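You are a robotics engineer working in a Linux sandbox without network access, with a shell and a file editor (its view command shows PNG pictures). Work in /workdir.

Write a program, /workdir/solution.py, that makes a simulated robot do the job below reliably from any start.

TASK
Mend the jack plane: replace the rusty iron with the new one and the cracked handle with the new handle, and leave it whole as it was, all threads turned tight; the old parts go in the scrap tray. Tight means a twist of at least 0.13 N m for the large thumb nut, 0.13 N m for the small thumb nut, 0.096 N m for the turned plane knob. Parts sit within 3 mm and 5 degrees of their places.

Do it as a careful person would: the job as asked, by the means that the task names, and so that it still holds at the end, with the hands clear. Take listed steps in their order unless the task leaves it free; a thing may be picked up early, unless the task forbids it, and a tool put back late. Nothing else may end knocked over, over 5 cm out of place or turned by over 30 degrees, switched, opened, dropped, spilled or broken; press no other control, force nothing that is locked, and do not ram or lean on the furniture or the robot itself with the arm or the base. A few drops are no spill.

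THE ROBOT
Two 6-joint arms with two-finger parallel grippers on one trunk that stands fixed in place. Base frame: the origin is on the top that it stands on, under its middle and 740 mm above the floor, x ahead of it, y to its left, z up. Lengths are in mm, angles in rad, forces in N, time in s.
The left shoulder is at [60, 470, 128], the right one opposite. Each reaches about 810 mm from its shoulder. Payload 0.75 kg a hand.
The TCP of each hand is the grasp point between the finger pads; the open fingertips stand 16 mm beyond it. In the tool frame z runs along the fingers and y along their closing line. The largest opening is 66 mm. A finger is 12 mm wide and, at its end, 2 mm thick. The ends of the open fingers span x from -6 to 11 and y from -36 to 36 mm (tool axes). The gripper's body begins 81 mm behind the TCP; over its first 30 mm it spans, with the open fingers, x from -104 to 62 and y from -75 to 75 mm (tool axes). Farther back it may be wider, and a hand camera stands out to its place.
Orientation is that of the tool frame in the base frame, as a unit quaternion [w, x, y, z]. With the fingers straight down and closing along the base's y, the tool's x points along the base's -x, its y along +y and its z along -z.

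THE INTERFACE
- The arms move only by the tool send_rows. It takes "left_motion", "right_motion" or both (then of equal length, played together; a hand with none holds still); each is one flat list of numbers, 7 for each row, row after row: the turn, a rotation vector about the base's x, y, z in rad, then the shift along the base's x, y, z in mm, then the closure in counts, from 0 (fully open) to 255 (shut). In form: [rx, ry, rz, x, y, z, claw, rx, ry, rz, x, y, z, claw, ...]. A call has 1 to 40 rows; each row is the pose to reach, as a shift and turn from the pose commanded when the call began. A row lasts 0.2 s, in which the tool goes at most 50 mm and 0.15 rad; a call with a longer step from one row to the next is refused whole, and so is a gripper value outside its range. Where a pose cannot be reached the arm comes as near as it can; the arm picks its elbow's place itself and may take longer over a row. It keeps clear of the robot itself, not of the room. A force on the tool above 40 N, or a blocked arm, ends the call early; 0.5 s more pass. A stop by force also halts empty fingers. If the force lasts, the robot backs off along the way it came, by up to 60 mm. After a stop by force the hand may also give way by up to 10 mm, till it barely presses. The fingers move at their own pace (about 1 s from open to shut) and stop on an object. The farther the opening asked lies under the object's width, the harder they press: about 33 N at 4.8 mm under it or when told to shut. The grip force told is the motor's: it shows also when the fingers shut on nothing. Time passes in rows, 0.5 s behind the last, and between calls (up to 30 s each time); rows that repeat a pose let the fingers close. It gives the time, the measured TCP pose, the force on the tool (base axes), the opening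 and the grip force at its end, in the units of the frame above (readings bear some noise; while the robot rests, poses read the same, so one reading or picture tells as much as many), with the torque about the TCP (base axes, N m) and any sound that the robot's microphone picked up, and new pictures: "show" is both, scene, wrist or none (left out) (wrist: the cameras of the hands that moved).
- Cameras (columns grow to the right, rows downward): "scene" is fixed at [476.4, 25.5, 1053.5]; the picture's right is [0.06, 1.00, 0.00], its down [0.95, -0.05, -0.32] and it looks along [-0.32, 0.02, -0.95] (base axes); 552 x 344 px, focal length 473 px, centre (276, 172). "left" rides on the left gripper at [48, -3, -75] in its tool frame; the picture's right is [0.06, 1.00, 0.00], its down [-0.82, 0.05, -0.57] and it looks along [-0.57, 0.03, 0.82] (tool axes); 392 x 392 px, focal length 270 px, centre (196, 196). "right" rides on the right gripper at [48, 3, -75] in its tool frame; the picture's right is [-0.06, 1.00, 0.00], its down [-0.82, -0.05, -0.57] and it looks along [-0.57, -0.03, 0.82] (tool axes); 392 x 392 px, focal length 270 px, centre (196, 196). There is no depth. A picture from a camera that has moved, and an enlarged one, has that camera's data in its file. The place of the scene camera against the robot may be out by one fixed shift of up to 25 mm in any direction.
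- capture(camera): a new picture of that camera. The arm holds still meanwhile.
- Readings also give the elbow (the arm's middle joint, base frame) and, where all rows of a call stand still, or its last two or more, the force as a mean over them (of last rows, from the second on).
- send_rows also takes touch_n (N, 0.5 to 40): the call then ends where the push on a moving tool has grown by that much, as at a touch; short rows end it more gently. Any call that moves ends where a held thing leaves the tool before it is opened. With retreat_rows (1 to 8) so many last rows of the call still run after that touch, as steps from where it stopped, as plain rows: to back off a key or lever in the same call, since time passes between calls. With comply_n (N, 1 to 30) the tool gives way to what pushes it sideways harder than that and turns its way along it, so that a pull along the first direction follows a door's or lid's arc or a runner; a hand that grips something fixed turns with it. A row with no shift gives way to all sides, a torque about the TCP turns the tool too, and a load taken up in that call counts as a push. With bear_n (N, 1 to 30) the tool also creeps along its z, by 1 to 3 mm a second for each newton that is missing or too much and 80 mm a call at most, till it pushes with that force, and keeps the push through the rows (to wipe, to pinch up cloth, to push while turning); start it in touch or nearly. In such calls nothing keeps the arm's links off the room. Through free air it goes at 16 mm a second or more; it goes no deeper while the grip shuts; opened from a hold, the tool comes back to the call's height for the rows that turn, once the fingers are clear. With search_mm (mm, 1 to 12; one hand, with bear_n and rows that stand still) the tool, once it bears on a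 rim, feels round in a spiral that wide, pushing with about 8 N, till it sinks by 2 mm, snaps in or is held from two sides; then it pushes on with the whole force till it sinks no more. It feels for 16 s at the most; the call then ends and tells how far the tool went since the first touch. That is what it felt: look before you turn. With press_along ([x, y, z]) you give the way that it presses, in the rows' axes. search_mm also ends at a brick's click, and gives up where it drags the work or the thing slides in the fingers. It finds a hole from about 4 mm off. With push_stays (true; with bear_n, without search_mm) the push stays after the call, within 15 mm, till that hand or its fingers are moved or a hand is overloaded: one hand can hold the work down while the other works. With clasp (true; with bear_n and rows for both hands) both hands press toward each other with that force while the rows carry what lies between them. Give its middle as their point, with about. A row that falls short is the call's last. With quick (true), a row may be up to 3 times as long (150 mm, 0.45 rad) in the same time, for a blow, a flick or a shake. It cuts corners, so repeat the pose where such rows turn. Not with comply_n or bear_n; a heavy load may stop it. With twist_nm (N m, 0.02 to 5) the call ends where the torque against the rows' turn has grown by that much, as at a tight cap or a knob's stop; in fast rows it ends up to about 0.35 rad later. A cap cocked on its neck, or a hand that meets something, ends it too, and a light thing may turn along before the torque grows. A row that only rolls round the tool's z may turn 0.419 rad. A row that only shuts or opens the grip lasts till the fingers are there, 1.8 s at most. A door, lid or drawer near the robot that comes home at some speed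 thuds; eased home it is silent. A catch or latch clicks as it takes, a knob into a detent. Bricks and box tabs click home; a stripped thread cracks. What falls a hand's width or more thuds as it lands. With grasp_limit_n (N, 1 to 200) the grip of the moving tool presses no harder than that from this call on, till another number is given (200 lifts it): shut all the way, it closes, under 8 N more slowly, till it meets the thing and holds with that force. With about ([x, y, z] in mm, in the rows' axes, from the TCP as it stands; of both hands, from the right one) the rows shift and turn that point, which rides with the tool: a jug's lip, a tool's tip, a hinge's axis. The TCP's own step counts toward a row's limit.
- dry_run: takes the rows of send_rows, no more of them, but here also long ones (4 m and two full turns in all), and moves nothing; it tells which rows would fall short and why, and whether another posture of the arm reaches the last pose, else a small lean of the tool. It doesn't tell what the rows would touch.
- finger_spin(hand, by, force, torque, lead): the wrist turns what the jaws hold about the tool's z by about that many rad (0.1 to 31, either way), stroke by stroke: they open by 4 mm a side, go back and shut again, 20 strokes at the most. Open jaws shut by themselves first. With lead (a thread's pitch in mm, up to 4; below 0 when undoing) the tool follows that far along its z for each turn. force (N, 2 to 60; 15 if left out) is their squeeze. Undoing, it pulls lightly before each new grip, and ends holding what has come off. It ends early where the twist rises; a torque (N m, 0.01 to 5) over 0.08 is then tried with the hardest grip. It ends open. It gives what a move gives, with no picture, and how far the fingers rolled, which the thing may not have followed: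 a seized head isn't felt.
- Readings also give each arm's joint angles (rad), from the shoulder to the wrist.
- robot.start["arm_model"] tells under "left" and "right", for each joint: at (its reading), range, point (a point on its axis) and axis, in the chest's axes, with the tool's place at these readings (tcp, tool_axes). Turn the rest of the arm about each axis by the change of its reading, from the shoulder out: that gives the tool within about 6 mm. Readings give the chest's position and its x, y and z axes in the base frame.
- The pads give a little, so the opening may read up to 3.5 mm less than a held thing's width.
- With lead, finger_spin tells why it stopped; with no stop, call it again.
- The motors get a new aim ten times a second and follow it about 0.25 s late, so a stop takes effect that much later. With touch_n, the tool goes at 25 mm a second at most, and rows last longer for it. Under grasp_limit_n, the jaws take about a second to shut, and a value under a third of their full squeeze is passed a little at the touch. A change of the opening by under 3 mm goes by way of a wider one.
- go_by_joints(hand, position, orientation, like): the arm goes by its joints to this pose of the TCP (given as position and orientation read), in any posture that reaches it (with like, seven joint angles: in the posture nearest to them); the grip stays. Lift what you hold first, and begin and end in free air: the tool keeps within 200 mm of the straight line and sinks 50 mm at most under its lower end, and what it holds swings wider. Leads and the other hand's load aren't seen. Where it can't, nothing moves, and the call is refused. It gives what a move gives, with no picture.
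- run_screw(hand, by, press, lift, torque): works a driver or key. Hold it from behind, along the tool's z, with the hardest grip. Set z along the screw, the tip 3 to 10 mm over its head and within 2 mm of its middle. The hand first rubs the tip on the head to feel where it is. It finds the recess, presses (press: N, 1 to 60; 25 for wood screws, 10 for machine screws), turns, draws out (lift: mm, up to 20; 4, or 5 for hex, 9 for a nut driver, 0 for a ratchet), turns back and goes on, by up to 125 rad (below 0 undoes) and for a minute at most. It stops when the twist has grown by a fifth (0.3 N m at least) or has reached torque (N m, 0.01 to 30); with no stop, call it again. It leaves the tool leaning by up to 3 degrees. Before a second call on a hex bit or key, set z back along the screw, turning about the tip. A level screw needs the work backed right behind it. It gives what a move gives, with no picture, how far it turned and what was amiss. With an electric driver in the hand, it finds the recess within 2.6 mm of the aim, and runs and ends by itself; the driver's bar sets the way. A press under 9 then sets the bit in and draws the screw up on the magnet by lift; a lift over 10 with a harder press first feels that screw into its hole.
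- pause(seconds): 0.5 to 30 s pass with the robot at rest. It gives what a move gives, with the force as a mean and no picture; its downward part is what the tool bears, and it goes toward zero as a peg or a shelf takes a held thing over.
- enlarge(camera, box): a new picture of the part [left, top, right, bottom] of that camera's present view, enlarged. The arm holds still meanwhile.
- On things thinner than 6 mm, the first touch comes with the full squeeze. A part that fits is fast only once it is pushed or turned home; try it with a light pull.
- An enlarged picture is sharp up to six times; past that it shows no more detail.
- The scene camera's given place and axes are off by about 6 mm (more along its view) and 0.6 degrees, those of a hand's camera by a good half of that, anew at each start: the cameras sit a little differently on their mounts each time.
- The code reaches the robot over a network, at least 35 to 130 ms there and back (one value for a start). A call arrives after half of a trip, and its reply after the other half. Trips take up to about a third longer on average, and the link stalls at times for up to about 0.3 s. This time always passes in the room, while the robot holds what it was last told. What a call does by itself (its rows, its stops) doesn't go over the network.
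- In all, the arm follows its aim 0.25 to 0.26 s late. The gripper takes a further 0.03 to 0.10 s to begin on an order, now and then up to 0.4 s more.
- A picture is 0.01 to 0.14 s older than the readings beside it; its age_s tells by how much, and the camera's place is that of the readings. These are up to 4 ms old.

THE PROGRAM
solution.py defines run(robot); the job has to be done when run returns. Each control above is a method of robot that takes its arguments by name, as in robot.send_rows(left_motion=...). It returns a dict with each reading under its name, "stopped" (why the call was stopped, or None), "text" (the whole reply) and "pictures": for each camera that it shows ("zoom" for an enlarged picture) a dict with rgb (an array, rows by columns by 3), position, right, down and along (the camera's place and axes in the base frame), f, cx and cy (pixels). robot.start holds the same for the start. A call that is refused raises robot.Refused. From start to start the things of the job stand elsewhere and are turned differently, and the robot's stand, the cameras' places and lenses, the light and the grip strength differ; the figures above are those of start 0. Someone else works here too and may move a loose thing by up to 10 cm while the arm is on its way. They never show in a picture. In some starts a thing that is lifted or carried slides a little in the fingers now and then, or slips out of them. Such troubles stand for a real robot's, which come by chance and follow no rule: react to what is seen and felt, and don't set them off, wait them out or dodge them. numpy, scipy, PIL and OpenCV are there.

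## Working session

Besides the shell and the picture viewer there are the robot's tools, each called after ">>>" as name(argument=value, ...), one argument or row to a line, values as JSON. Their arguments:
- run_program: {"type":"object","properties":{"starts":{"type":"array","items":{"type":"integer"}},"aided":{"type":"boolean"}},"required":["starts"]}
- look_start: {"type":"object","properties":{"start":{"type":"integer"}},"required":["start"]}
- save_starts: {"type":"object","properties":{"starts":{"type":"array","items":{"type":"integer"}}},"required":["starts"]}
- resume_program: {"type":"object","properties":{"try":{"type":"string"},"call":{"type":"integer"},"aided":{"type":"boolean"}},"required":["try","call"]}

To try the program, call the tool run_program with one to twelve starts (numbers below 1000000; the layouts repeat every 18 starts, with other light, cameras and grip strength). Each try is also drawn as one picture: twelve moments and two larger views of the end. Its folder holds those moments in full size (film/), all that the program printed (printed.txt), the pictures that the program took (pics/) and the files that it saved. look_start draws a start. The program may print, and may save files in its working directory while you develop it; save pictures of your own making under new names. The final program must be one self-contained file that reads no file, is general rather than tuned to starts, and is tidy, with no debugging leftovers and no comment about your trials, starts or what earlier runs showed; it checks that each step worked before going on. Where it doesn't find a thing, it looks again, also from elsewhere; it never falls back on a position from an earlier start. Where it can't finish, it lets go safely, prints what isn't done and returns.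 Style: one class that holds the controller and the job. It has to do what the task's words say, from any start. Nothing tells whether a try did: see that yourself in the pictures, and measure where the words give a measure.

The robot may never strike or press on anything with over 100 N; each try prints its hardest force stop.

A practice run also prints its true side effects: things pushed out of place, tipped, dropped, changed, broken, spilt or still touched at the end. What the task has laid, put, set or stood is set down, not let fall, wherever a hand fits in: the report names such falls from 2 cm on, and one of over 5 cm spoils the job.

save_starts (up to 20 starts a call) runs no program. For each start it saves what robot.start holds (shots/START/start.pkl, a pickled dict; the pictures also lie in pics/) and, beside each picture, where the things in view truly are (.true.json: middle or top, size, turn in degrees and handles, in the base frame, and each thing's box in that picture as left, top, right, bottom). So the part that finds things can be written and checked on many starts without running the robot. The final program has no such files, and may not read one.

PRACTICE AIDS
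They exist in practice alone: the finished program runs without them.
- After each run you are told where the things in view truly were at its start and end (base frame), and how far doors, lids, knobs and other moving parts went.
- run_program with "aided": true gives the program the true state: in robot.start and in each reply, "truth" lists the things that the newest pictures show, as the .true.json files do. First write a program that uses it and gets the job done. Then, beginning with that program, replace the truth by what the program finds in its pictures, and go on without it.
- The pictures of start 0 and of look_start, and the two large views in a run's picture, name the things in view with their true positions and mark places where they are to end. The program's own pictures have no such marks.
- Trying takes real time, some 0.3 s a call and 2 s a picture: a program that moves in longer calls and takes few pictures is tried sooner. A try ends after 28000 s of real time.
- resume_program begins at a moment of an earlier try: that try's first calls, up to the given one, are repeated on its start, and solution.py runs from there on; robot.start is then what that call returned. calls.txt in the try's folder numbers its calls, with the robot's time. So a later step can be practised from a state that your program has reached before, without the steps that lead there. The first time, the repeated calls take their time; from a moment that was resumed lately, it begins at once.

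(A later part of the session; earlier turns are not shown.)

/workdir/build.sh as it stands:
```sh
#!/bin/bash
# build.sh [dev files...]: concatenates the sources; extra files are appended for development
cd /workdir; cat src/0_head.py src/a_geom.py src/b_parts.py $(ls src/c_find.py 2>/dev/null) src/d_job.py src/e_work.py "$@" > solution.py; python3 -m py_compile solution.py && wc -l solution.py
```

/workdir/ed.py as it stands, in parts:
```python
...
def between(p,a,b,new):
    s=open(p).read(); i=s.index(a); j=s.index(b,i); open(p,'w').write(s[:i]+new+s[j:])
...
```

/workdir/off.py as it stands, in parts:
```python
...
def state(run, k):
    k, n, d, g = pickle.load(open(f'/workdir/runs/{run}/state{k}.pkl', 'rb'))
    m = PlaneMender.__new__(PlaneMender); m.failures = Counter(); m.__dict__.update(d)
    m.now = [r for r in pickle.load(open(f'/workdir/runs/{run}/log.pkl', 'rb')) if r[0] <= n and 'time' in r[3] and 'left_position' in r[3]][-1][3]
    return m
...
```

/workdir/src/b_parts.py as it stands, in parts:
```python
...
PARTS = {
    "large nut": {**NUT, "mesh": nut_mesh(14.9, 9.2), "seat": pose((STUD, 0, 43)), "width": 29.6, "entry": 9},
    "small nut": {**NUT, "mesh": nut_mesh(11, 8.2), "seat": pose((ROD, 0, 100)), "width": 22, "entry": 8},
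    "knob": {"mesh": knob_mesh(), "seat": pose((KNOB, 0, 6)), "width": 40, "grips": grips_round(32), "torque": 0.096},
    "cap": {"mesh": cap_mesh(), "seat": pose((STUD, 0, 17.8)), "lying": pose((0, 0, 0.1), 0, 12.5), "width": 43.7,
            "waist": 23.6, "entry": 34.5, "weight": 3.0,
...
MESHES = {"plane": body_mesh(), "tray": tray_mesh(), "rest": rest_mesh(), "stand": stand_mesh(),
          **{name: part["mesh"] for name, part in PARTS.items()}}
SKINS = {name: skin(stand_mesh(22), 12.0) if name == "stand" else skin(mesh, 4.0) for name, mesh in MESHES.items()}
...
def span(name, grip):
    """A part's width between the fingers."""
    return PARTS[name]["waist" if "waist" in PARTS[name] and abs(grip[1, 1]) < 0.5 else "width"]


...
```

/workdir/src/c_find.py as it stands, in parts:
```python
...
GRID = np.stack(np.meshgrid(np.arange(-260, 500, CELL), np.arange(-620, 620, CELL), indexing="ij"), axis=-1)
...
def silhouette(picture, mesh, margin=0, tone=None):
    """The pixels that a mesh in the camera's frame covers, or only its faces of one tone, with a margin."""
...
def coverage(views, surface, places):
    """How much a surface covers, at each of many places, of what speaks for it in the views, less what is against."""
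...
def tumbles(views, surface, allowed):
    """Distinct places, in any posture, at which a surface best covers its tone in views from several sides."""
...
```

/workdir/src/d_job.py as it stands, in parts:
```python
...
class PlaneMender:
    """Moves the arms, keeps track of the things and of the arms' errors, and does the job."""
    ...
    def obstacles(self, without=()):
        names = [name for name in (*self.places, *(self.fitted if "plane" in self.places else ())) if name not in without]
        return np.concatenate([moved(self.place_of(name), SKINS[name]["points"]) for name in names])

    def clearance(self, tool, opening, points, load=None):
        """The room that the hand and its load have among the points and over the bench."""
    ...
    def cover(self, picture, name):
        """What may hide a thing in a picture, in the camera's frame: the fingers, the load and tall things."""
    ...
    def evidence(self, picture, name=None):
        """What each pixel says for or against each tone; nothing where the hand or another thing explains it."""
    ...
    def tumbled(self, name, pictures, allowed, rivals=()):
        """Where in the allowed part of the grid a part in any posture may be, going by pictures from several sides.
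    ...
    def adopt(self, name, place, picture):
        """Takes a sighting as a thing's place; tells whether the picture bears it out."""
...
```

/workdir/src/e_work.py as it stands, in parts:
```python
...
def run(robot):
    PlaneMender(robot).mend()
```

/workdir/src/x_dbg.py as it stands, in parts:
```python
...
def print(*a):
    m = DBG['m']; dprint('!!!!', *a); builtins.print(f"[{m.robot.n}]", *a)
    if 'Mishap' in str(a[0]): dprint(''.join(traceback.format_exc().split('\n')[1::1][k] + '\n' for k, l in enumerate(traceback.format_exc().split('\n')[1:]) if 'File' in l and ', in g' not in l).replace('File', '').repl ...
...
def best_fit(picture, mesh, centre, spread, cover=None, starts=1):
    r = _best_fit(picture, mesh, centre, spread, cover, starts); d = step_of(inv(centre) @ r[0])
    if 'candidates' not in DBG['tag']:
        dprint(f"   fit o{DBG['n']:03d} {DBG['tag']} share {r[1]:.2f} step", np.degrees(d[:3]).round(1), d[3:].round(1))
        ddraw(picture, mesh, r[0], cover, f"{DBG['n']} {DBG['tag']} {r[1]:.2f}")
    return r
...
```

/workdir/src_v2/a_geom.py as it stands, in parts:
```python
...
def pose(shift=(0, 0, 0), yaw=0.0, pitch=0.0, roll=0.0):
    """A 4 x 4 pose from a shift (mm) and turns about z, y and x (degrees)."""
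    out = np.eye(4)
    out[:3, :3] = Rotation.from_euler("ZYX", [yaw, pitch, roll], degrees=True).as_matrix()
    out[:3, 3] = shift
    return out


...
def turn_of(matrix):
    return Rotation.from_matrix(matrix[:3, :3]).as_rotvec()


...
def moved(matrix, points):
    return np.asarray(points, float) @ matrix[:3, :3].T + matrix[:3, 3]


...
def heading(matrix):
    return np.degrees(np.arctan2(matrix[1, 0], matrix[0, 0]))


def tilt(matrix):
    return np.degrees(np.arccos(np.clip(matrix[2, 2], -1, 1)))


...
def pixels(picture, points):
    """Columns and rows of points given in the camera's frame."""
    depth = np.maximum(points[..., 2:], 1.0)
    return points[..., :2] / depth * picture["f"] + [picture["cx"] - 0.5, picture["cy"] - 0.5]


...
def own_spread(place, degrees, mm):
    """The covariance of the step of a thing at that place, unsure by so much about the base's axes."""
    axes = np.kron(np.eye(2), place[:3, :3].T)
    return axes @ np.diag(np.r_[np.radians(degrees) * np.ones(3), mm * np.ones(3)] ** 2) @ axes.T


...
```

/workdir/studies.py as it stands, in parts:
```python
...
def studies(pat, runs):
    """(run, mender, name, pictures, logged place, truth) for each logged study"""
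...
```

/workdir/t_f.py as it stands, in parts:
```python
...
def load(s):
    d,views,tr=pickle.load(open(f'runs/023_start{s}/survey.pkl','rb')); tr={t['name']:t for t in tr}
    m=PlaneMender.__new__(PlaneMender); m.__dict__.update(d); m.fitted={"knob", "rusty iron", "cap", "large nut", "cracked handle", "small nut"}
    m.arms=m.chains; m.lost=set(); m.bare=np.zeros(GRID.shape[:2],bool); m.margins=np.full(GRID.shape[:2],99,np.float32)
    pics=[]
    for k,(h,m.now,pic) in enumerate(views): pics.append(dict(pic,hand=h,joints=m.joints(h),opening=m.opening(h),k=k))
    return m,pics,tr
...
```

```bash
cd /workdir && cat t_tw.py studies.py off.py t_nf2.py t_nh.py /tmp/g.py; ls runs | tail -40
```

```text
from studies import *
import sys
from multiprocessing import Pool
L=[x for x in studies(sys.argv[1],sys.argv[2:]) if len(x[3])>=3 and x[4][3]=='True']
def one(k):
    run,m,name,P,(c,y,t,ok),tru=L[k]; m.places.pop(name,None); m.fitted.discard(name); P=P[-3:]
    F=m.tumbled(name,P,norm(GRID-c[:2],axis=2)<70)
    tt=float(tru.split()[-1]) if tru else -1
    other=[f for f in F if abs(tilt(f[1])-tilt(F[0][1]))>50 or 'nut' not in name and norm(turn_of(inv(f[1])@F[0][1]))>1][:1]
    return f"{run[:3]}/{run[9:]} {name} was y{y:.0f} t{t:.0f} true {' '.join(tru.split()[-2:])} | "+' ; '.join(f"{f[0]/3:.2f} ({f[4]:.2f}) y{heading(f[1]):.0f} t{tilt(f[1]):.0f}" for f in F[:1]+other)+(' BAD' if not F or abs(tilt(F[0][1])-tt)>25 else '')
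for o in Pool(2).imap(one,range(len(L))): print(o,flush=True)
from off import *
import re
def studies(pat, runs):
    """(run, mender, name, pictures, logged place, truth) for each logged study"""
    for f in sorted(sum((glob.glob(f'runs/{r}*/log.txt') for r in runs), [])):
        run = f.split('/')[1]; step = 0
        for l in open(f):
            if l.startswith('===='): step = l.split()[1]; st = step
            x = re.match(r'\[(\d+)-(\d+) t\d+\] study (?:left|right) (' + pat + r') (True|False) \[([^\]]*)\] y(\S+) t(\S+) fitted (\w+) TRUE (.*)', l)
            if x:
                lo, hi = int(x.group(1)), int(x.group(2))
                ss = [s.split('state')[1][:-4] for s in glob.glob(f'runs/{run}/state{step}r*.pkl')]; ss = [s for s in ss if int(s.split('r')[1]) <= lo]
                m = state(run, max(ss, key=lambda s: int(s.split('r')[1])) if ss else int(step) + 1); m.held = {}
                yield run, m, x.group(3), pics(run, m, lo + 1, hi), (np.array(x.group(5).split(), float), float(x.group(6)), float(x.group(7)), x.group(4)), x.group(9)
exec(open('/workdir/solution.py').read().split('# ---- development only')[0])
import pickle, time, glob, dev
np.set_printoptions(suppress=True, linewidth=200, precision=2)
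def state(run, k):
    k, n, d, g = pickle.load(open(f'/workdir/runs/{run}/state{k}.pkl', 'rb'))
    m = PlaneMender.__new__(PlaneMender); m.failures = Counter(); m.__dict__.update(d)
    m.now = [r for r in pickle.load(open(f'/workdir/runs/{run}/log.pkl', 'rb')) if r[0] <= n and 'time' in r[3] and 'left_position' in r[3]][-1][3]
    return m
def shots(run):
    """(call, hand, reply, picture file) for each logged hand picture"""
    L = [(n, 'left' if 'left_motion' in kw else 'right', r) for n, k, kw, r in pickle.load(open(f'/workdir/runs/{run}/log.pkl', 'rb')) if kw.get('show') == 'wrist']
    fs = sorted((f for f in glob.glob(f'/workdir/runs/{run}/pics/*.png') if f.endswith(('left.png', 'right.png'))), key=lambda f: int(f.split('/')[-1].split('_')[0]))
    return [(*l, f) for l, f in zip(L, fs[-len(L):])]
def draw(c, mesh, view, cover=None, s=2, im=None, col=(0, 255, 255)):
    if im is None: im = cv2.resize(c['rgb'], None, fx=s, fy=s, interpolation=cv2.INTER_CUBIC)
    for u, v in (outline(c, mesh, view, cover, 3, 3000)['places'] + .5) * s - .5: cv2.circle(im, (int(u * 16), int(v * 16)), 12, col, -1, cv2.LINE_AA, 4)
    return im
def fixarms(m, s):
    d = pickle.load(open(f'/workdir/runs/{s}/log.pkl', 'rb'))
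    for h in HANDS:
        a = m.arms[h]
        if 'signs' not in a:
            g = np.sign([-a['axes'][0, 2], 1, 1, 1, 1, -a['axes'][5] @ a['tool'][:3, 2]]); a['signs'] = g; a['axes'] = a['axes'] * g[:, None]; a['at'] = a['at'] * g
            a['cross'] = np.cross(np.eye(3), a['axes'][:, None]); m.errors[h][:6] *= g
def why(m, hand, tool, opening, points, lift):
    j = m.solve(hand, tool)
    if j is None: return 'unreach'
    if m.solve(hand, pose((0, 0, lift)) @ tool, j) is None: return 'nolift'
    back = tool @ pose((0, 0, -70))
    r = [m.clearance(w, opening, points) for w in (tool, (tool + back) / 2, back, pose((0, 0, lift)) @ tool)]
    return f"room {np.round(r, 0)} back {m.solve(hand, back, j) is not None} tres {m.trespass(tool):.0f} j5 {j[5]:.1f} => {m.strain(hand, tool, opening, points, lift):.1f}"
import json
from PIL import Image
def pics(run, m, lo, hi):
    out = []; now = m.now
    for n, hand, r, f in shots(run):
        if lo <= n <= hi:
            m.now = r; j = json.load(open(f[:-4] + '.json')); j = j.get('camera', j)
            out.append(dict(rgb=np.array(Image.open(f).convert('RGB')), f=j['f'], cx=j['cx'], cy=j['cy'], hand=hand, joints=m.joints(hand), opening=m.opening(hand), truth=r.get('truth'), n=n))
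    m.now = now
    return out
from off import *
for run,d,name,P,(c,y,t,ok),tru in pickle.load(open('/tmp/nuts.pkl','rb')):
    m=PlaneMender.__new__(PlaneMender); m.__dict__.update(d); P=P[-3:]
    mid=c+(0,0,6.75*(1 if t<45 else -1 if t>135 else 0)); out=[]
    for flip in (0,180):
        best=[]
        for dz in (-4,0,4):
            place=pose(mid+(0,0,dz),roll=flip)@pose((0,0,-6.75)); m.places[name]=place; spread=own_spread(place,0.7,3); sh=[]
            for p in P*2:
                cam=m.camera(p); view,s,spread=best_fit(p,MESHES[name],inv(cam)@place,spread+own_spread(place,0.1,0.7),m.cover(p,name),3); place=cam@view; sh.append(s)
            best.append((np.mean(sh[3:]),moved(place,(0,0,6.75))[2]))
        out.append(max(best))
    print(run[:3],run[9:],name,'true',tru.split()[-1],' up %.2f z%.0f'%out[0],' flip %.2f z%.0f'%out[1],'BAD' if (out[1][0]>out[0][0])!=(tru.split()[-1]=='180') else '')
from off import *
import re,sys
ims=[]
for f in sorted(sum((glob.glob(f'runs/{r}*/log.txt') for r in sys.argv[1:]), [])):
    run=f.split('/')[1]; S=None; tl=None
    for l in open(f):
        if l.startswith('===='): step=l.split()[1]
        x=re.match(r'\[(\d+)-\d+ t\d+\] take (left|right) (\w+ nut) \[(.*)\]',l); y=re.search(r'thu \[.*\] \S+ (\d+)$',l.strip())
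        if y: tl=y.group(1)
        if x and step in '8 12'.split() or x and tl!='0' and tl:
            n,hand,name=int(x.group(1)),x.group(2),x.group(3); m=state(run,step); m.held={}
            p=pics(run,m,n+1,n+12)[0]; g=np.array(x.group(4).split(),float); out=[]
            tr=[t['tilt'] for t in p['truth'] if t['name']==name.replace(' ',' thumb ') and 'tilt' in t]
            if norm(g[:2])>4: continue
            flipped=g[2]<8; mid=g+(0,0,6.75 if flipped else -6.75)
            for flip in (180,0):
                best=[]
                for dz in (-4,0,4):
                    grip=pose(mid+(0,0,dz),roll=flip)@pose((0,0,-6.75))
                    v,s,_=best_fit(p,MESHES[name],inv(m.mounts[hand])@grip,camera_spread(grip,(0.7,0.7,0.1),(0.7,0.3,2)),m.cover(p,None),3); best.append((s,moved(m.mounts[hand]@v,(0,0,6.75))[2]))
                out.append(max(best))
            print(run[:3],run[9:],n,name,'true',tr,' up %.2f z%.0f'%out[0],' flip %.2f z%.0f'%out[1])
            if tr and (tr[0]>90 or len(ims)<3): ims.append(p['rgb'][110:260,120:270])
cv2.imwrite('/tmp/m.png',np.hstack(ims)[...,::-1])
import sys; sys.path.insert(0,'/workdir')
from off import *
for name in ('large nut','small nut','cap','new iron','new handle','knob'):
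    pts=skin(MESHES[name],1.5)['points']; out=[]
    for g,c in PARTS[name]['grips']:
        r=min(min(hand_gaps(moved(inv(g@pose((0,0,-b))),pts),span(name,g)+GAPE)) for b in range(0,75,10))
        out.append((c,round(r)))
    print(name,sorted(Counter(out).items()))
030_start135
031_start136
031_start137
031_start138
031_start139
031_start140
031_start141
031_start142
031_start143
031_start144
031_start145
031_start146
031_start147
032_start148
032_start149
033_start150
033_start151
033_start152
033_start153
033_start154
033_start155
033_start156
033_start157
033_start158
033_start159
033_start160
033_start161
034_start158
035_start162
035_start163
035_start164
035_start165
035_start166
035_start167
035_start168
035_start169
035_start170
035_start171
035_start172
035_start173
```

```bash
cd /workdir && python3 /tmp/g.py && cat > t_tw.py <<'E'
from studies import *
import sys
from multiprocessing import Pool
L=[x for x in studies(sys.argv[1],sys.argv[2:]) if len(x[3])>=3 and x[4][3]=='True']
def one(k):
    run,m,name,P,(c,y,t,ok),tru=L[k]; m.places.pop(name,None); m.fitted.discard(name); P=P[-3:]
    t0=time.time(); F=m.tumbled(name,P,norm(GRID-c[:2],axis=2)<70); t0=time.time()-t0
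    tt=float(tru.split()[-1]) if tru else -1
    other=[f for f in F if norm(turn_of(inv(f[1])@F[0][1]))>0.7][:1]
    return f"{run[:3]}/{run[9:]} {name} {t0:.0f}s was y{y:.0f} t{t:.0f} true {' '.join(tru.split()[-2:])} | "+' ; '.join(f"{f[0]/3:.2f} ({f[4]:.2f}) y{heading(f[1]):.0f} t{tilt(f[1]):.0f}" for f in F[:1]+other)+(' BAD' if not F or abs(tilt(F[0][1])-tt)>25 else '')
for o in Pool(2).imap(one,range(len(L))): print(o,flush=True)
E
timeout 560 python3 t_tw.py 'cap|cracked handle|new handle' 035
```

```text
large nut [((0.0, 6), 18), ((4, 6), 20)]
small nut [((0.0, 6), 16), ((0.0, 7), 2), ((4, 6), 20)]
cap [((0, 6), 2), ((3, 6), 4), ((3.5, 6), 6), ((4, 1), 2), ((4, 2), 2), ((4, 3), 2), ((4, 4), 2), ((4, 5), 12), ((4, 6), 36)]
new iron [((0, 6), 2), ((0.3, 6), 2), ((2, 6), 2), ((3, 6), 2), ((3.2, 6), 4), ((4.0, 6), 2), ((4.5, 6), 4), ((5.125, 6), 2), ((5.35, 6), 4)]
new handle [((0, 6), 2), ((0.6, 6), 4), ((3.0, -10), 3), ((3.0, -9), 3), ((3.0, -8), 2), ((3.0, -7), 4), ((3.0, -6), 6), ((3.0, -4), 2), ((3.0, -3), 4), ((3.0, -2), 2), ((3.0, -1), 2), ((3.0, 1), 8), ((3.0, 2), 2), ((3.0, 3), 8), ((3.0, 4), 8), ((3.0, 5), 1), ((3.0, 6), 4), ((3.0, 7), 11), ((3.0, 8), 2)]
knob [((0.0, 6), 18)]
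035/162 new handle 3s was y-2 t0 true -3 0 | 1.37 (0.92) y-3 t0 ; 1.02 (0.61) y177 t4
035/162 new handle 3s was y23 t0 true 24 0 | 1.38 (0.93) y24 t1 ; 1.00 (0.62) y-157 t1
035/163 new handle 3s was y-143 t89 true -143 89 | 1.72 (0.98) y-143 t89 ; 1.06 (0.48) y36 t103
035/163 new handle 2s was y-162 t90 true -161 90 | 1.73 (0.97) y-162 t90 ; 1.20 (0.50) y19 t88
035/163 new handle 2s was y-153 t90 true -152 90 | 1.74 (0.99) y-153 t90 ; 1.20 (0.55) y27 t89
035/163 new handle 2s was y153 t90 true 154 90 | 1.70 (0.95) y153 t90 ; 1.13 (0.52) y-28 t92
035/164 new handle 3s was y-96 t0 true -96 0 | 1.46 (1.00) y-96 t0 ; 1.20 (0.72) y84 t6
035/164 cap 2s was y-14 t168 true 164 12 | 1.78 (0.95) y165 t13 ; 1.41 (0.71) y-16 t29
035/164 cap 2s was y164 t12 true 164 12 | 1.78 (0.96) y164 t12 ; 1.43 (0.69) y-16 t177
035/164 cracked handle 2s was y-91 t84 true -91 97 | 1.31 (0.66) y-91 t90 ; 1.02 (0.50) y90 t84
035/165 new handle 3s was y115 t0 true 114 0 | 1.46 (0.95) y115 t0 ; 1.10 (0.64) y-65 t3
035/165 cracked handle 3s was y102 t0 true 102 0 | 1.31 (0.92) y102 t1 ; 0.86 (0.51) y-80 t4
035/166 new handle 3s was y81 t0 true 81 0 | 1.44 (0.96) y81 t0 ; 1.21 (0.73) y-98 t7
035/166 new handle 3s was y78 t0 true 78 0 | 1.45 (0.96) y78 t0 ; 1.12 (0.65) y-101 t5
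035/167 new handle 3s was y177 t0 true 176 0 | 1.43 (0.92) y177 t0 ; 1.16 (0.65) y-3 t6
035/168 new handle 3s was y-164 t0 true -165 0 | 1.44 (0.95) y-164 t0 ; 1.18 (0.65) y16 t5
035/168 cracked handle 3s was y-95 t71 true -95 71 | 1.55 (0.87) y-94 t71 ; 1.08 (0.47) y88 t105
035/168 new handle 3s was y-41 t97 true -44 97 | 1.51 (0.98) y-42 t97 ; 1.07 (0.60) y152 t98
035/168 new handle 3s was y-34 t97 true -44 97 | 1.48 (0.97) y-38 t97 ; 1.05 (0.63) y151 t96
035/168 new handle 3s was y-40 t96 true -44 97 | 1.46 (0.97) y-39 t97 ; 1.07 (0.63) y137 t96
035/168 new handle 3s was y-40 t97 true -44 97 | 1.50 (0.99) y-41 t97 ; 1.07 (0.68) y151 t98
035/168 new handle 3s was y-34 t97 true -44 97 | 1.44 (0.96) y-40 t97 ; 1.00 (0.61) y130 t96
035/168 new handle 3s was y-40 t97 true -44 97 | 1.51 (1.00) y-39 t97 ; 1.10 (0.66) y140 t96
035/169 new handle 3s was y31 t0 true 31 0 | 1.40 (0.93) y31 t0 ; 1.09 (0.62) y-150 t7
035/170 new handle 3s was y35 t0 true 35 0 | 1.41 (0.98) y35 t1 ; 1.14 (0.67) y-143 t7
035/170 cap 2s was y124 t22 true 124 22 | 1.77 (0.96) y124 t22 ; 1.38 (0.66) y-70 t33
035/170 new handle 3s was y-1 t90 true -1 90 | 1.63 (0.94) y-1 t90 ; 1.08 (0.50) y178 t89
035/171 new handle 3s was y-27 t0 true -26 0 | 1.45 (0.96) y-27 t0 ; 1.17 (0.68) y152 t6
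035/172 new handle 3s was y34 t0 true 34 0 | 1.49 (0.98) y34 t0 ; 1.06 (0.63) y-146 t7
035/172 cap 3s was y150 t180 true -29 139 | 1.65 (0.97) y-28 t138 ; 1.52 (0.85) y151 t172
035/172 cap 3s was y151 t180 true -29 139 | 1.53 (0.86) y151 t172 ; 1.44 (0.78) y-32 t149 BAD
035/172 cap 3s was y153 t162 true -29 139 | 1.62 (0.96) y-28 t138 ; 1.46 (0.82) y151 t172
035/172 cap 3s was y150 t180 true -29 139 | 1.67 (0.98) y-28 t139 ; 1.49 (0.83) y150 t173
035/172 cap 3s was y152 t163 true -29 139 | 1.67 (0.97) y-29 t139 ; 1.50 (0.86) y151 t172
035/172 cap 3s was y-51 t12 true -52 12 | 1.80 (0.96) y-51 t12 ; 1.34 (0.63) y-51 t173
035/172 cracked handle 3s was y67 t0 true 67 0 | 1.35 (0.92) y67 t0 ; 1.07 (0.65) y-113 t6
035/173 new handle 3s was y-102 t0 true -101 0 | 1.45 (0.96) y-102 t1 ; 1.17 (0.68) y78 t7
```

```bash
cd /workdir && cat > /tmp/e1.py <<'E'
import sys; sys.path.insert(0,'/workdir')
from ed import *
between(D,'    def tumbled(','    def adopt(','''    def tumbled(self, name, pictures, allowed, rivals=()):
        """Where in the allowed part of the grid a part in any posture may be, going by pictures from several sides.

        Gives places with their clearest pictures, the likeliest first. Places given as rivals compete with a lead."""
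        mesh, tone, views, found = MESHES[name], SKINS[name]["paint"][0], [], []
        for picture in pictures:
            layer = np.minimum(self.evidence(picture, name)[tone], 2 * picture["tones"][tone] - 1).astype(np.float32)
            views.append((picture, self.camera(picture), layer * ~silhouette(picture, self.cover(picture, None), 2)))
        surface = {key: values[::1 + len(values) // 250] for key, values in SKINS[name].items()}
        for rank, place in enumerate((*rivals, *tumbles(views, surface, allowed))):
            spread, shares = own_spread(place, 5, 3), []
            for picture, camera, _ in 2 * views:
                view, share, spread = best_fit(picture, mesh, inv(camera) @ place, spread + own_spread(place, 0.3, 0.7),
                                               self.cover(picture, name))
                place = camera @ view
                shares.append(share)
            shares = shares[len(views):]
            score = sum(shares) + 3 * coverage(views, surface, place[None])[0] + 0.15 * (rank < len(rivals))
            found.append((score, place, pictures[np.argmax(shares)]))
        return [find[1:] for find in sorted(found, key=lambda find: -find[0]) if find[0] > 1.5]

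''')
E
python3 /tmp/e1.py; cat ed.py; grep -n "def adopt" -B3 src/d_job.py; ./build.sh; cat > /tmp/w.py <<'E'
import sys; sys.path.insert(0,'/workdir')
from off import *
for run,k,name in (('035_start167','3r153','large nut'),('035_start168','11r555','new handle'),('035_start171','6r235','new iron')):
    m=state(run,k); P=m.places[name]; print(run,name,'in plane frame',(inv(m.places['plane'])@P).round(2)[:3], m.held.keys(), m.fitted)
    pts=m.obstacles([name])
    for gape in (13,9,6,4):
        r=sorted([(round(min(m.clearance(P@g@pose((0,0,-b)),span(name,g)+gape,pts) for b in (0,35,70)),1),c,round(180-tilt(P@g))) for g,c in PARTS[name]['grips'] if (P@g)[2,2]<-0.2])[::-1]
        print(gape,r[:6])
E
python3 /tmp/w.py
```

```text
def sub(p,*pairs):
    s=open(p).read()
    for a,b in pairs:
        assert s.count(a)==1,(p,a,s.count(a))
        s=s.replace(a,b)
    open(p,'w').write(s)
def between(p,a,b,new):
    s=open(p).read(); i=s.index(a); j=s.index(b,i); open(p,'w').write(s[:i]+new+s[j:])
A,B,C,D,E=('/workdir/src/'+f+'.py' for f in ('a_geom','b_parts','c_find','d_job','e_work'))
475-            found.append((score, place, pictures[np.argmax(shares)]))
476-        return [find[1:] for find in sorted(found, key=lambda find: -find[0]) if find[0] > 1.5]
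477-
478:    def adopt(self, name, place, picture):
1916 solution.py
035_start167 large nut in plane frame [[ -0.09   0.99   0.1  -94.44]
 [ -0.99  -0.1    0.12  -4.1 ]
 [  0.13  -0.09   0.99   2.06]] dict_keys([]) {'small nut', 'knob', 'rusty iron', 'cracked handle', 'cap'}
13 [(np.float64(-3.2), 0.0, 9), (np.float64(-3.2), 0.0, 9), (np.float64(-3.6), 0.0, 9), (np.float64(-3.6), 0.0, 9), (np.float64(-3.6), 0.0, 9), (np.float64(-3.9), 0.0, 9)]
9 [(np.float64(-2.0), 0.0, 9), (np.float64(-2.6), 0.0, 9), (np.float64(-3.3), 0.0, 9), (np.float64(-3.3), 0.0, 9), (np.float64(-3.6), 0.0, 9), (np.float64(-3.6), 0.0, 9)]
6 [(np.float64(-2.2), 0.0, 9), (np.float64(-2.5), 0.0, 9), (np.float64(-2.5), 0.0, 9), (np.float64(-2.5), 0.0, 9), (np.float64(-4.0), 0.0, 9), (np.float64(-4.0), 0.0, 9)]
4 [(np.float64(-1.5), 0.0, 9), (np.float64(-1.6), 0.0, 9), (np.float64(-2.8), 0.0, 9), (np.float64(-3.2), 0.0, 9), (np.float64(-4.1), 0.0, 9), (np.float64(-5.0), 0.0, 9)]
035_start168 new handle in plane frame [[ -0.1   -0.54   0.83 130.37]
 [ -0.07   0.84   0.54 -58.06]
 [ -0.99  -0.    -0.12  42.64]] dict_keys([]) {'large nut', 'cap', 'knob', 'new iron'}
13 [(np.float64(-36.4), 0.6, 77), (np.float64(-46.4), 0.6, 77)]
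9 [(np.float64(-36.4), 0.6, 77), (np.float64(-46.4), 0.6, 77)]
6 [(np.float64(-36.4), 0.6, 77), (np.float64(-46.4), 0.6, 77)]
4 [(np.float64(-36.4), 0.6, 77), (np.float64(-46.4), 0.6, 77)]
035_start171 new iron in plane frame [[  0.55  -0.83  -0.05  62.42]
 [ -0.81  -0.55   0.2  -46.15]
 [ -0.19  -0.07  -0.98  18.38]] dict_keys([]) {'small nut', 'knob', 'cracked handle'}
13 []
9 []
6 []
4 []
```

```bash
cd /workdir && grep -h "study .* \(new\|rusty\) iron" runs/028*/log.txt runs/035*/log.txt | awk '{print $5,$6,$7,$NF}' | sort | uniq -c; grep -n "study .* new iron\|INJECTED\|Mishap" runs/035_start171/log.txt | cut -c1-200 | head -30; grep -n "study .* large nut\|INJECTED\|Mishap" runs/035_start167/log.txt | cut -c1-200 | head -30
```

```text
      2 new iron False 0
      1 new iron False 10
     14 new iron False 13
     13 new iron False 180
     29 new iron True 0
      1 new iron True 10
      1 new iron True 11
      3 new iron True 13
      1 rusty iron True 12
81:[74-81 t253] study left new iron True [188.3 312.5  14. ] y72.0 t0.0 fitted False TRUE new iron [186, 310, 14] 72 0
234:!!!! Mishap: INJECTED drop of new iron from [158.  36. 132.].
256:[223-228 t577] study left new iron False [-159.2  315.2   10.9] y96.1 t3.0 fitted False TRUE new iron [216, 99, 17] 18 13
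312:[228-235 t602] study left new iron True [222.7  98.6  18.3] y18.1 t168.2 fitted False TRUE new iron [216, 99, 17] 18 13
319:!!!! Mishap: there is no way to set the new iron down.
351:[259-260 t668] study left new iron False [181.1 601.6  47.8] y0.6 t1.9 fitted False TRUE new iron [216, 99, 17] 18 13
357:[263-266 t687] study left new iron False [-144.1  167.5    2.6] y97.7 t16.2 fitted False TRUE new iron [216, 99, 17] 18 13
367:[270-275 t712] study left new iron False [-143.7  307.3   24. ] y96.3 t8.2 fitted False TRUE new iron [216, 99, 17] 18 13
383:[287-294 t785] study left new iron False [-152.6  317.4    7.3] y95.4 t4.9 fitted False TRUE new iron [216, 99, 17] 18 13
389:!!!! Mishap: the new iron is not to be found.
420:[318-323 t886] study left new iron False [-140.5  309.1   21.5] y96.2 t11.7 fitted False TRUE new iron [216, 99, 17] 18 13
460:[323-330 t909] study left new iron True [225.9 107.6  10.5] y18.5 t168.6 fitted False TRUE new iron [216, 99, 17] 18 13
467:!!!! Mishap: there is no way to set the new iron down.
503:[357-360 t993] study left new iron False [-137.7  172.8    4. ] y97.8 t14.2 fitted False TRUE new iron [216, 99, 17] 18 13
513:[364-369 t1018] study left new iron False [-156.   311.7   -1.4] y96.6 t8.5 fitted False TRUE new iron [216, 99, 17] 18 13
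527:[381-386 t1085] study left new iron False [-157.   321.8   -0.5] y85.4 t11.7 fitted False TRUE new iron [216, 99, 17] 18 13
532:!!!! Mishap: the right arm has no clear way.
566:[411-416 t1181] study left new iron False [-150.2  309.1    3.7] y96.6 t13.1 fitted False TRUE new iron [216, 99, 17] 18 13
606:[416-423 t1206] study left new iron True [234.4 101.3  16.8] y18.7 t169.3 fitted False TRUE new iron [216, 99, 17] 18 13
613:!!!! Mishap: there is no way to set the new iron down.
641:[442-445 t1262] study left new iron False [377.9 147.5  80.5] y35.2 t131.4 fitted False TRUE new iron [216, 99, 17] 18 13
654:[453-458 t1297] study left new iron False [-131.7  165.5    2.3] y98.1 t12.9 fitted False TRUE new iron [216, 99, 17] 18 13
664:[462-467 t1323] study left new iron False [-149.9  306.7    2.6] y97.5 t8.8 fitted False TRUE new iron [216, 99, 17] 18 13
680:[479-486 t1394] study left new iron False [-148.   309.1    8.1] y95.6 t5.2 fitted False TRUE new iron [216, 99, 17] 18 13
686:!!!! Mishap: the new iron is not to be found.
140:!!!! Mishap: the left arm stopped in row 2 (left hand): the held thing left the tool; the commanded pose is now the measured one.
158:[136-140 t397] study right large nut False [161.1 -35.5  14.5] y-39.1 t89.9 fitted False TRUE large thu [147, -54, 13] 137 180
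172:[145-153 t444] study right large nut True [147.8 -53.2   2.2] y-1.2 t9.0 fitted False TRUE large thu [147, -54, 13] 137 180
179:!!!! Mishap: there is no way to set the large nut down.
211:[172-179 t522] study right large nut True [147.6 -52.2   0. ] y-0.7 t0.0 fitted False TRUE large thu [147, -54, 13] 137 180
218:!!!! Mishap: there is no way to set the large nut down.
250:[199-206 t605] study right large nut True [147.  -52.8   0. ] y-0.3 t0.0 fitted False TRUE large thu [147, -54, 13] 137 180
257:!!!! Mishap: there is no way to set the large nut down.
289:[226-233 t686] study right large nut True [147.1 -52.7   0. ] y29.7 t0.0 fitted False TRUE large thu [147, -54, 13] 137 180
296:!!!! Mishap: there is no way to set the large nut down.
323:[249-256 t754] study right large nut False [146.6 -40.6   7.8] y-77.6 t82.6 fitted False TRUE large thu [147, -54, 13] 137 180
331:[260-263 t774] study right large nut False [141.2 -70.6  14.3] y179.7 t178.6 fitted False TRUE large thu [147, -54, 13] 137 180
341:[266-273 t803] study right large nut True [148.6 -50.9  -1.2] y-118.9 t10.2 fitted False TRUE large thu [147, -54, 13] 137 180
348:!!!! Mishap: there is no way to set the large nut down.
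380:[292-299 t882] study right large nut True [147.8 -51.5   0. ] y-120.0 t0.0 fitted False TRUE large thu [147, -54, 13] 137 180
387:!!!! Mishap: there is no way to set the large nut down.
```

```bash
cd /workdir && cat > /tmp/v.py <<'E'
import sys; sys.path.insert(0,'/workdir')
from off import *
rows={0:[],180:[]}
for run,d,name,P,(c,y,t,ok),tru in pickle.load(open('/tmp/nuts.pkl','rb')):
    m=PlaneMender.__new__(PlaneMender); m.__dict__.update(d); tt=int(tru.split()[-1]); print(run,name,tt,c,t,len(P))
    if tt in rows and len(rows[tt])<18 and run+name not in rows.setdefault('s',[]):
        rows['s'].append(run+name)
        for p in P[-3:]:
            u,v=pixels(p,moved(inv(m.camera(p)),c+(0,0,6))).astype(int); im=cv2.copyMakeBorder(p['rgb'],40,40,40,40,0)[v+12:v+68,u+12:u+68]
            rows[tt].append(cv2.resize(im,(112,112),interpolation=cv2.INTER_CUBIC))
def row(L): L=L+[L[0]*0]*(-len(L)%9); return np.vstack([np.hstack(L[k:k+9]) for k in range(0,len(L),9)])
cv2.imwrite('/tmp/m.png',np.vstack([row(rows[180]),row(rows[0])])[...,::-1])
E
python3 /tmp/v.py
```

```text
033_start159 large nut 0 [225.6 144.4  -0. ] 0.0 3
033_start160 large nut 0 [287.9  58.   -0. ] 0.0 3
033_start161 large nut 0 [261.6   4.6   0. ] 0.0 3
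035_start162 large nut 180 [244.6  24.2  13.5] 180.0 3
035_start162 small nut 0 [216.  228.4  -0. ] 0.0 3
035_start163 small nut 180 [  7.6 341.5  -3.8] 4.6 3
035_start163 small nut 180 [  7.9 342.4  -5.7] 3.1 3
035_start163 small nut 180 [  7.4 342.1  -6. ] 3.8 3
035_start163 small nut 180 [162.3 202.8  -0. ] 0.0 3
035_start163 small nut 180 [183.6 124.6  11. ] 90.0 3
035_start164 large nut 0 [201.  58.  -0.] 0.0 3
035_start165 small nut 0 [213.1 177.6   0. ] 0.0 3
035_start166 large nut 0 [240.5  59.2  -0. ] 0.0 3
035_start166 small nut 0 [189.2 180.2 100.1] 0.1 3
035_start167 large nut 180 [147.8 -53.2   2.2] 9.0 3
035_start167 large nut 180 [147.6 -52.2   0. ] 0.0 3
035_start167 large nut 180 [147.  -52.8   0. ] 0.0 3
035_start167 large nut 180 [147.1 -52.7   0. ] 0.0 3
035_start167 large nut 180 [148.6 -50.9  -1.2] 10.2 3
035_start167 large nut 180 [147.8 -51.5   0. ] 0.0 3
035_start168 small nut 0 [189.8 255.7   0. ] 0.0 3
035_start169 small nut 0 [  38.6 -158.8    0. ] 0.0 3
035_start170 large nut 0 [235.1 120.5  -0. ] 0.0 3
035_start172 large nut 0 [260.  56.  -0.] 0.0 3
```

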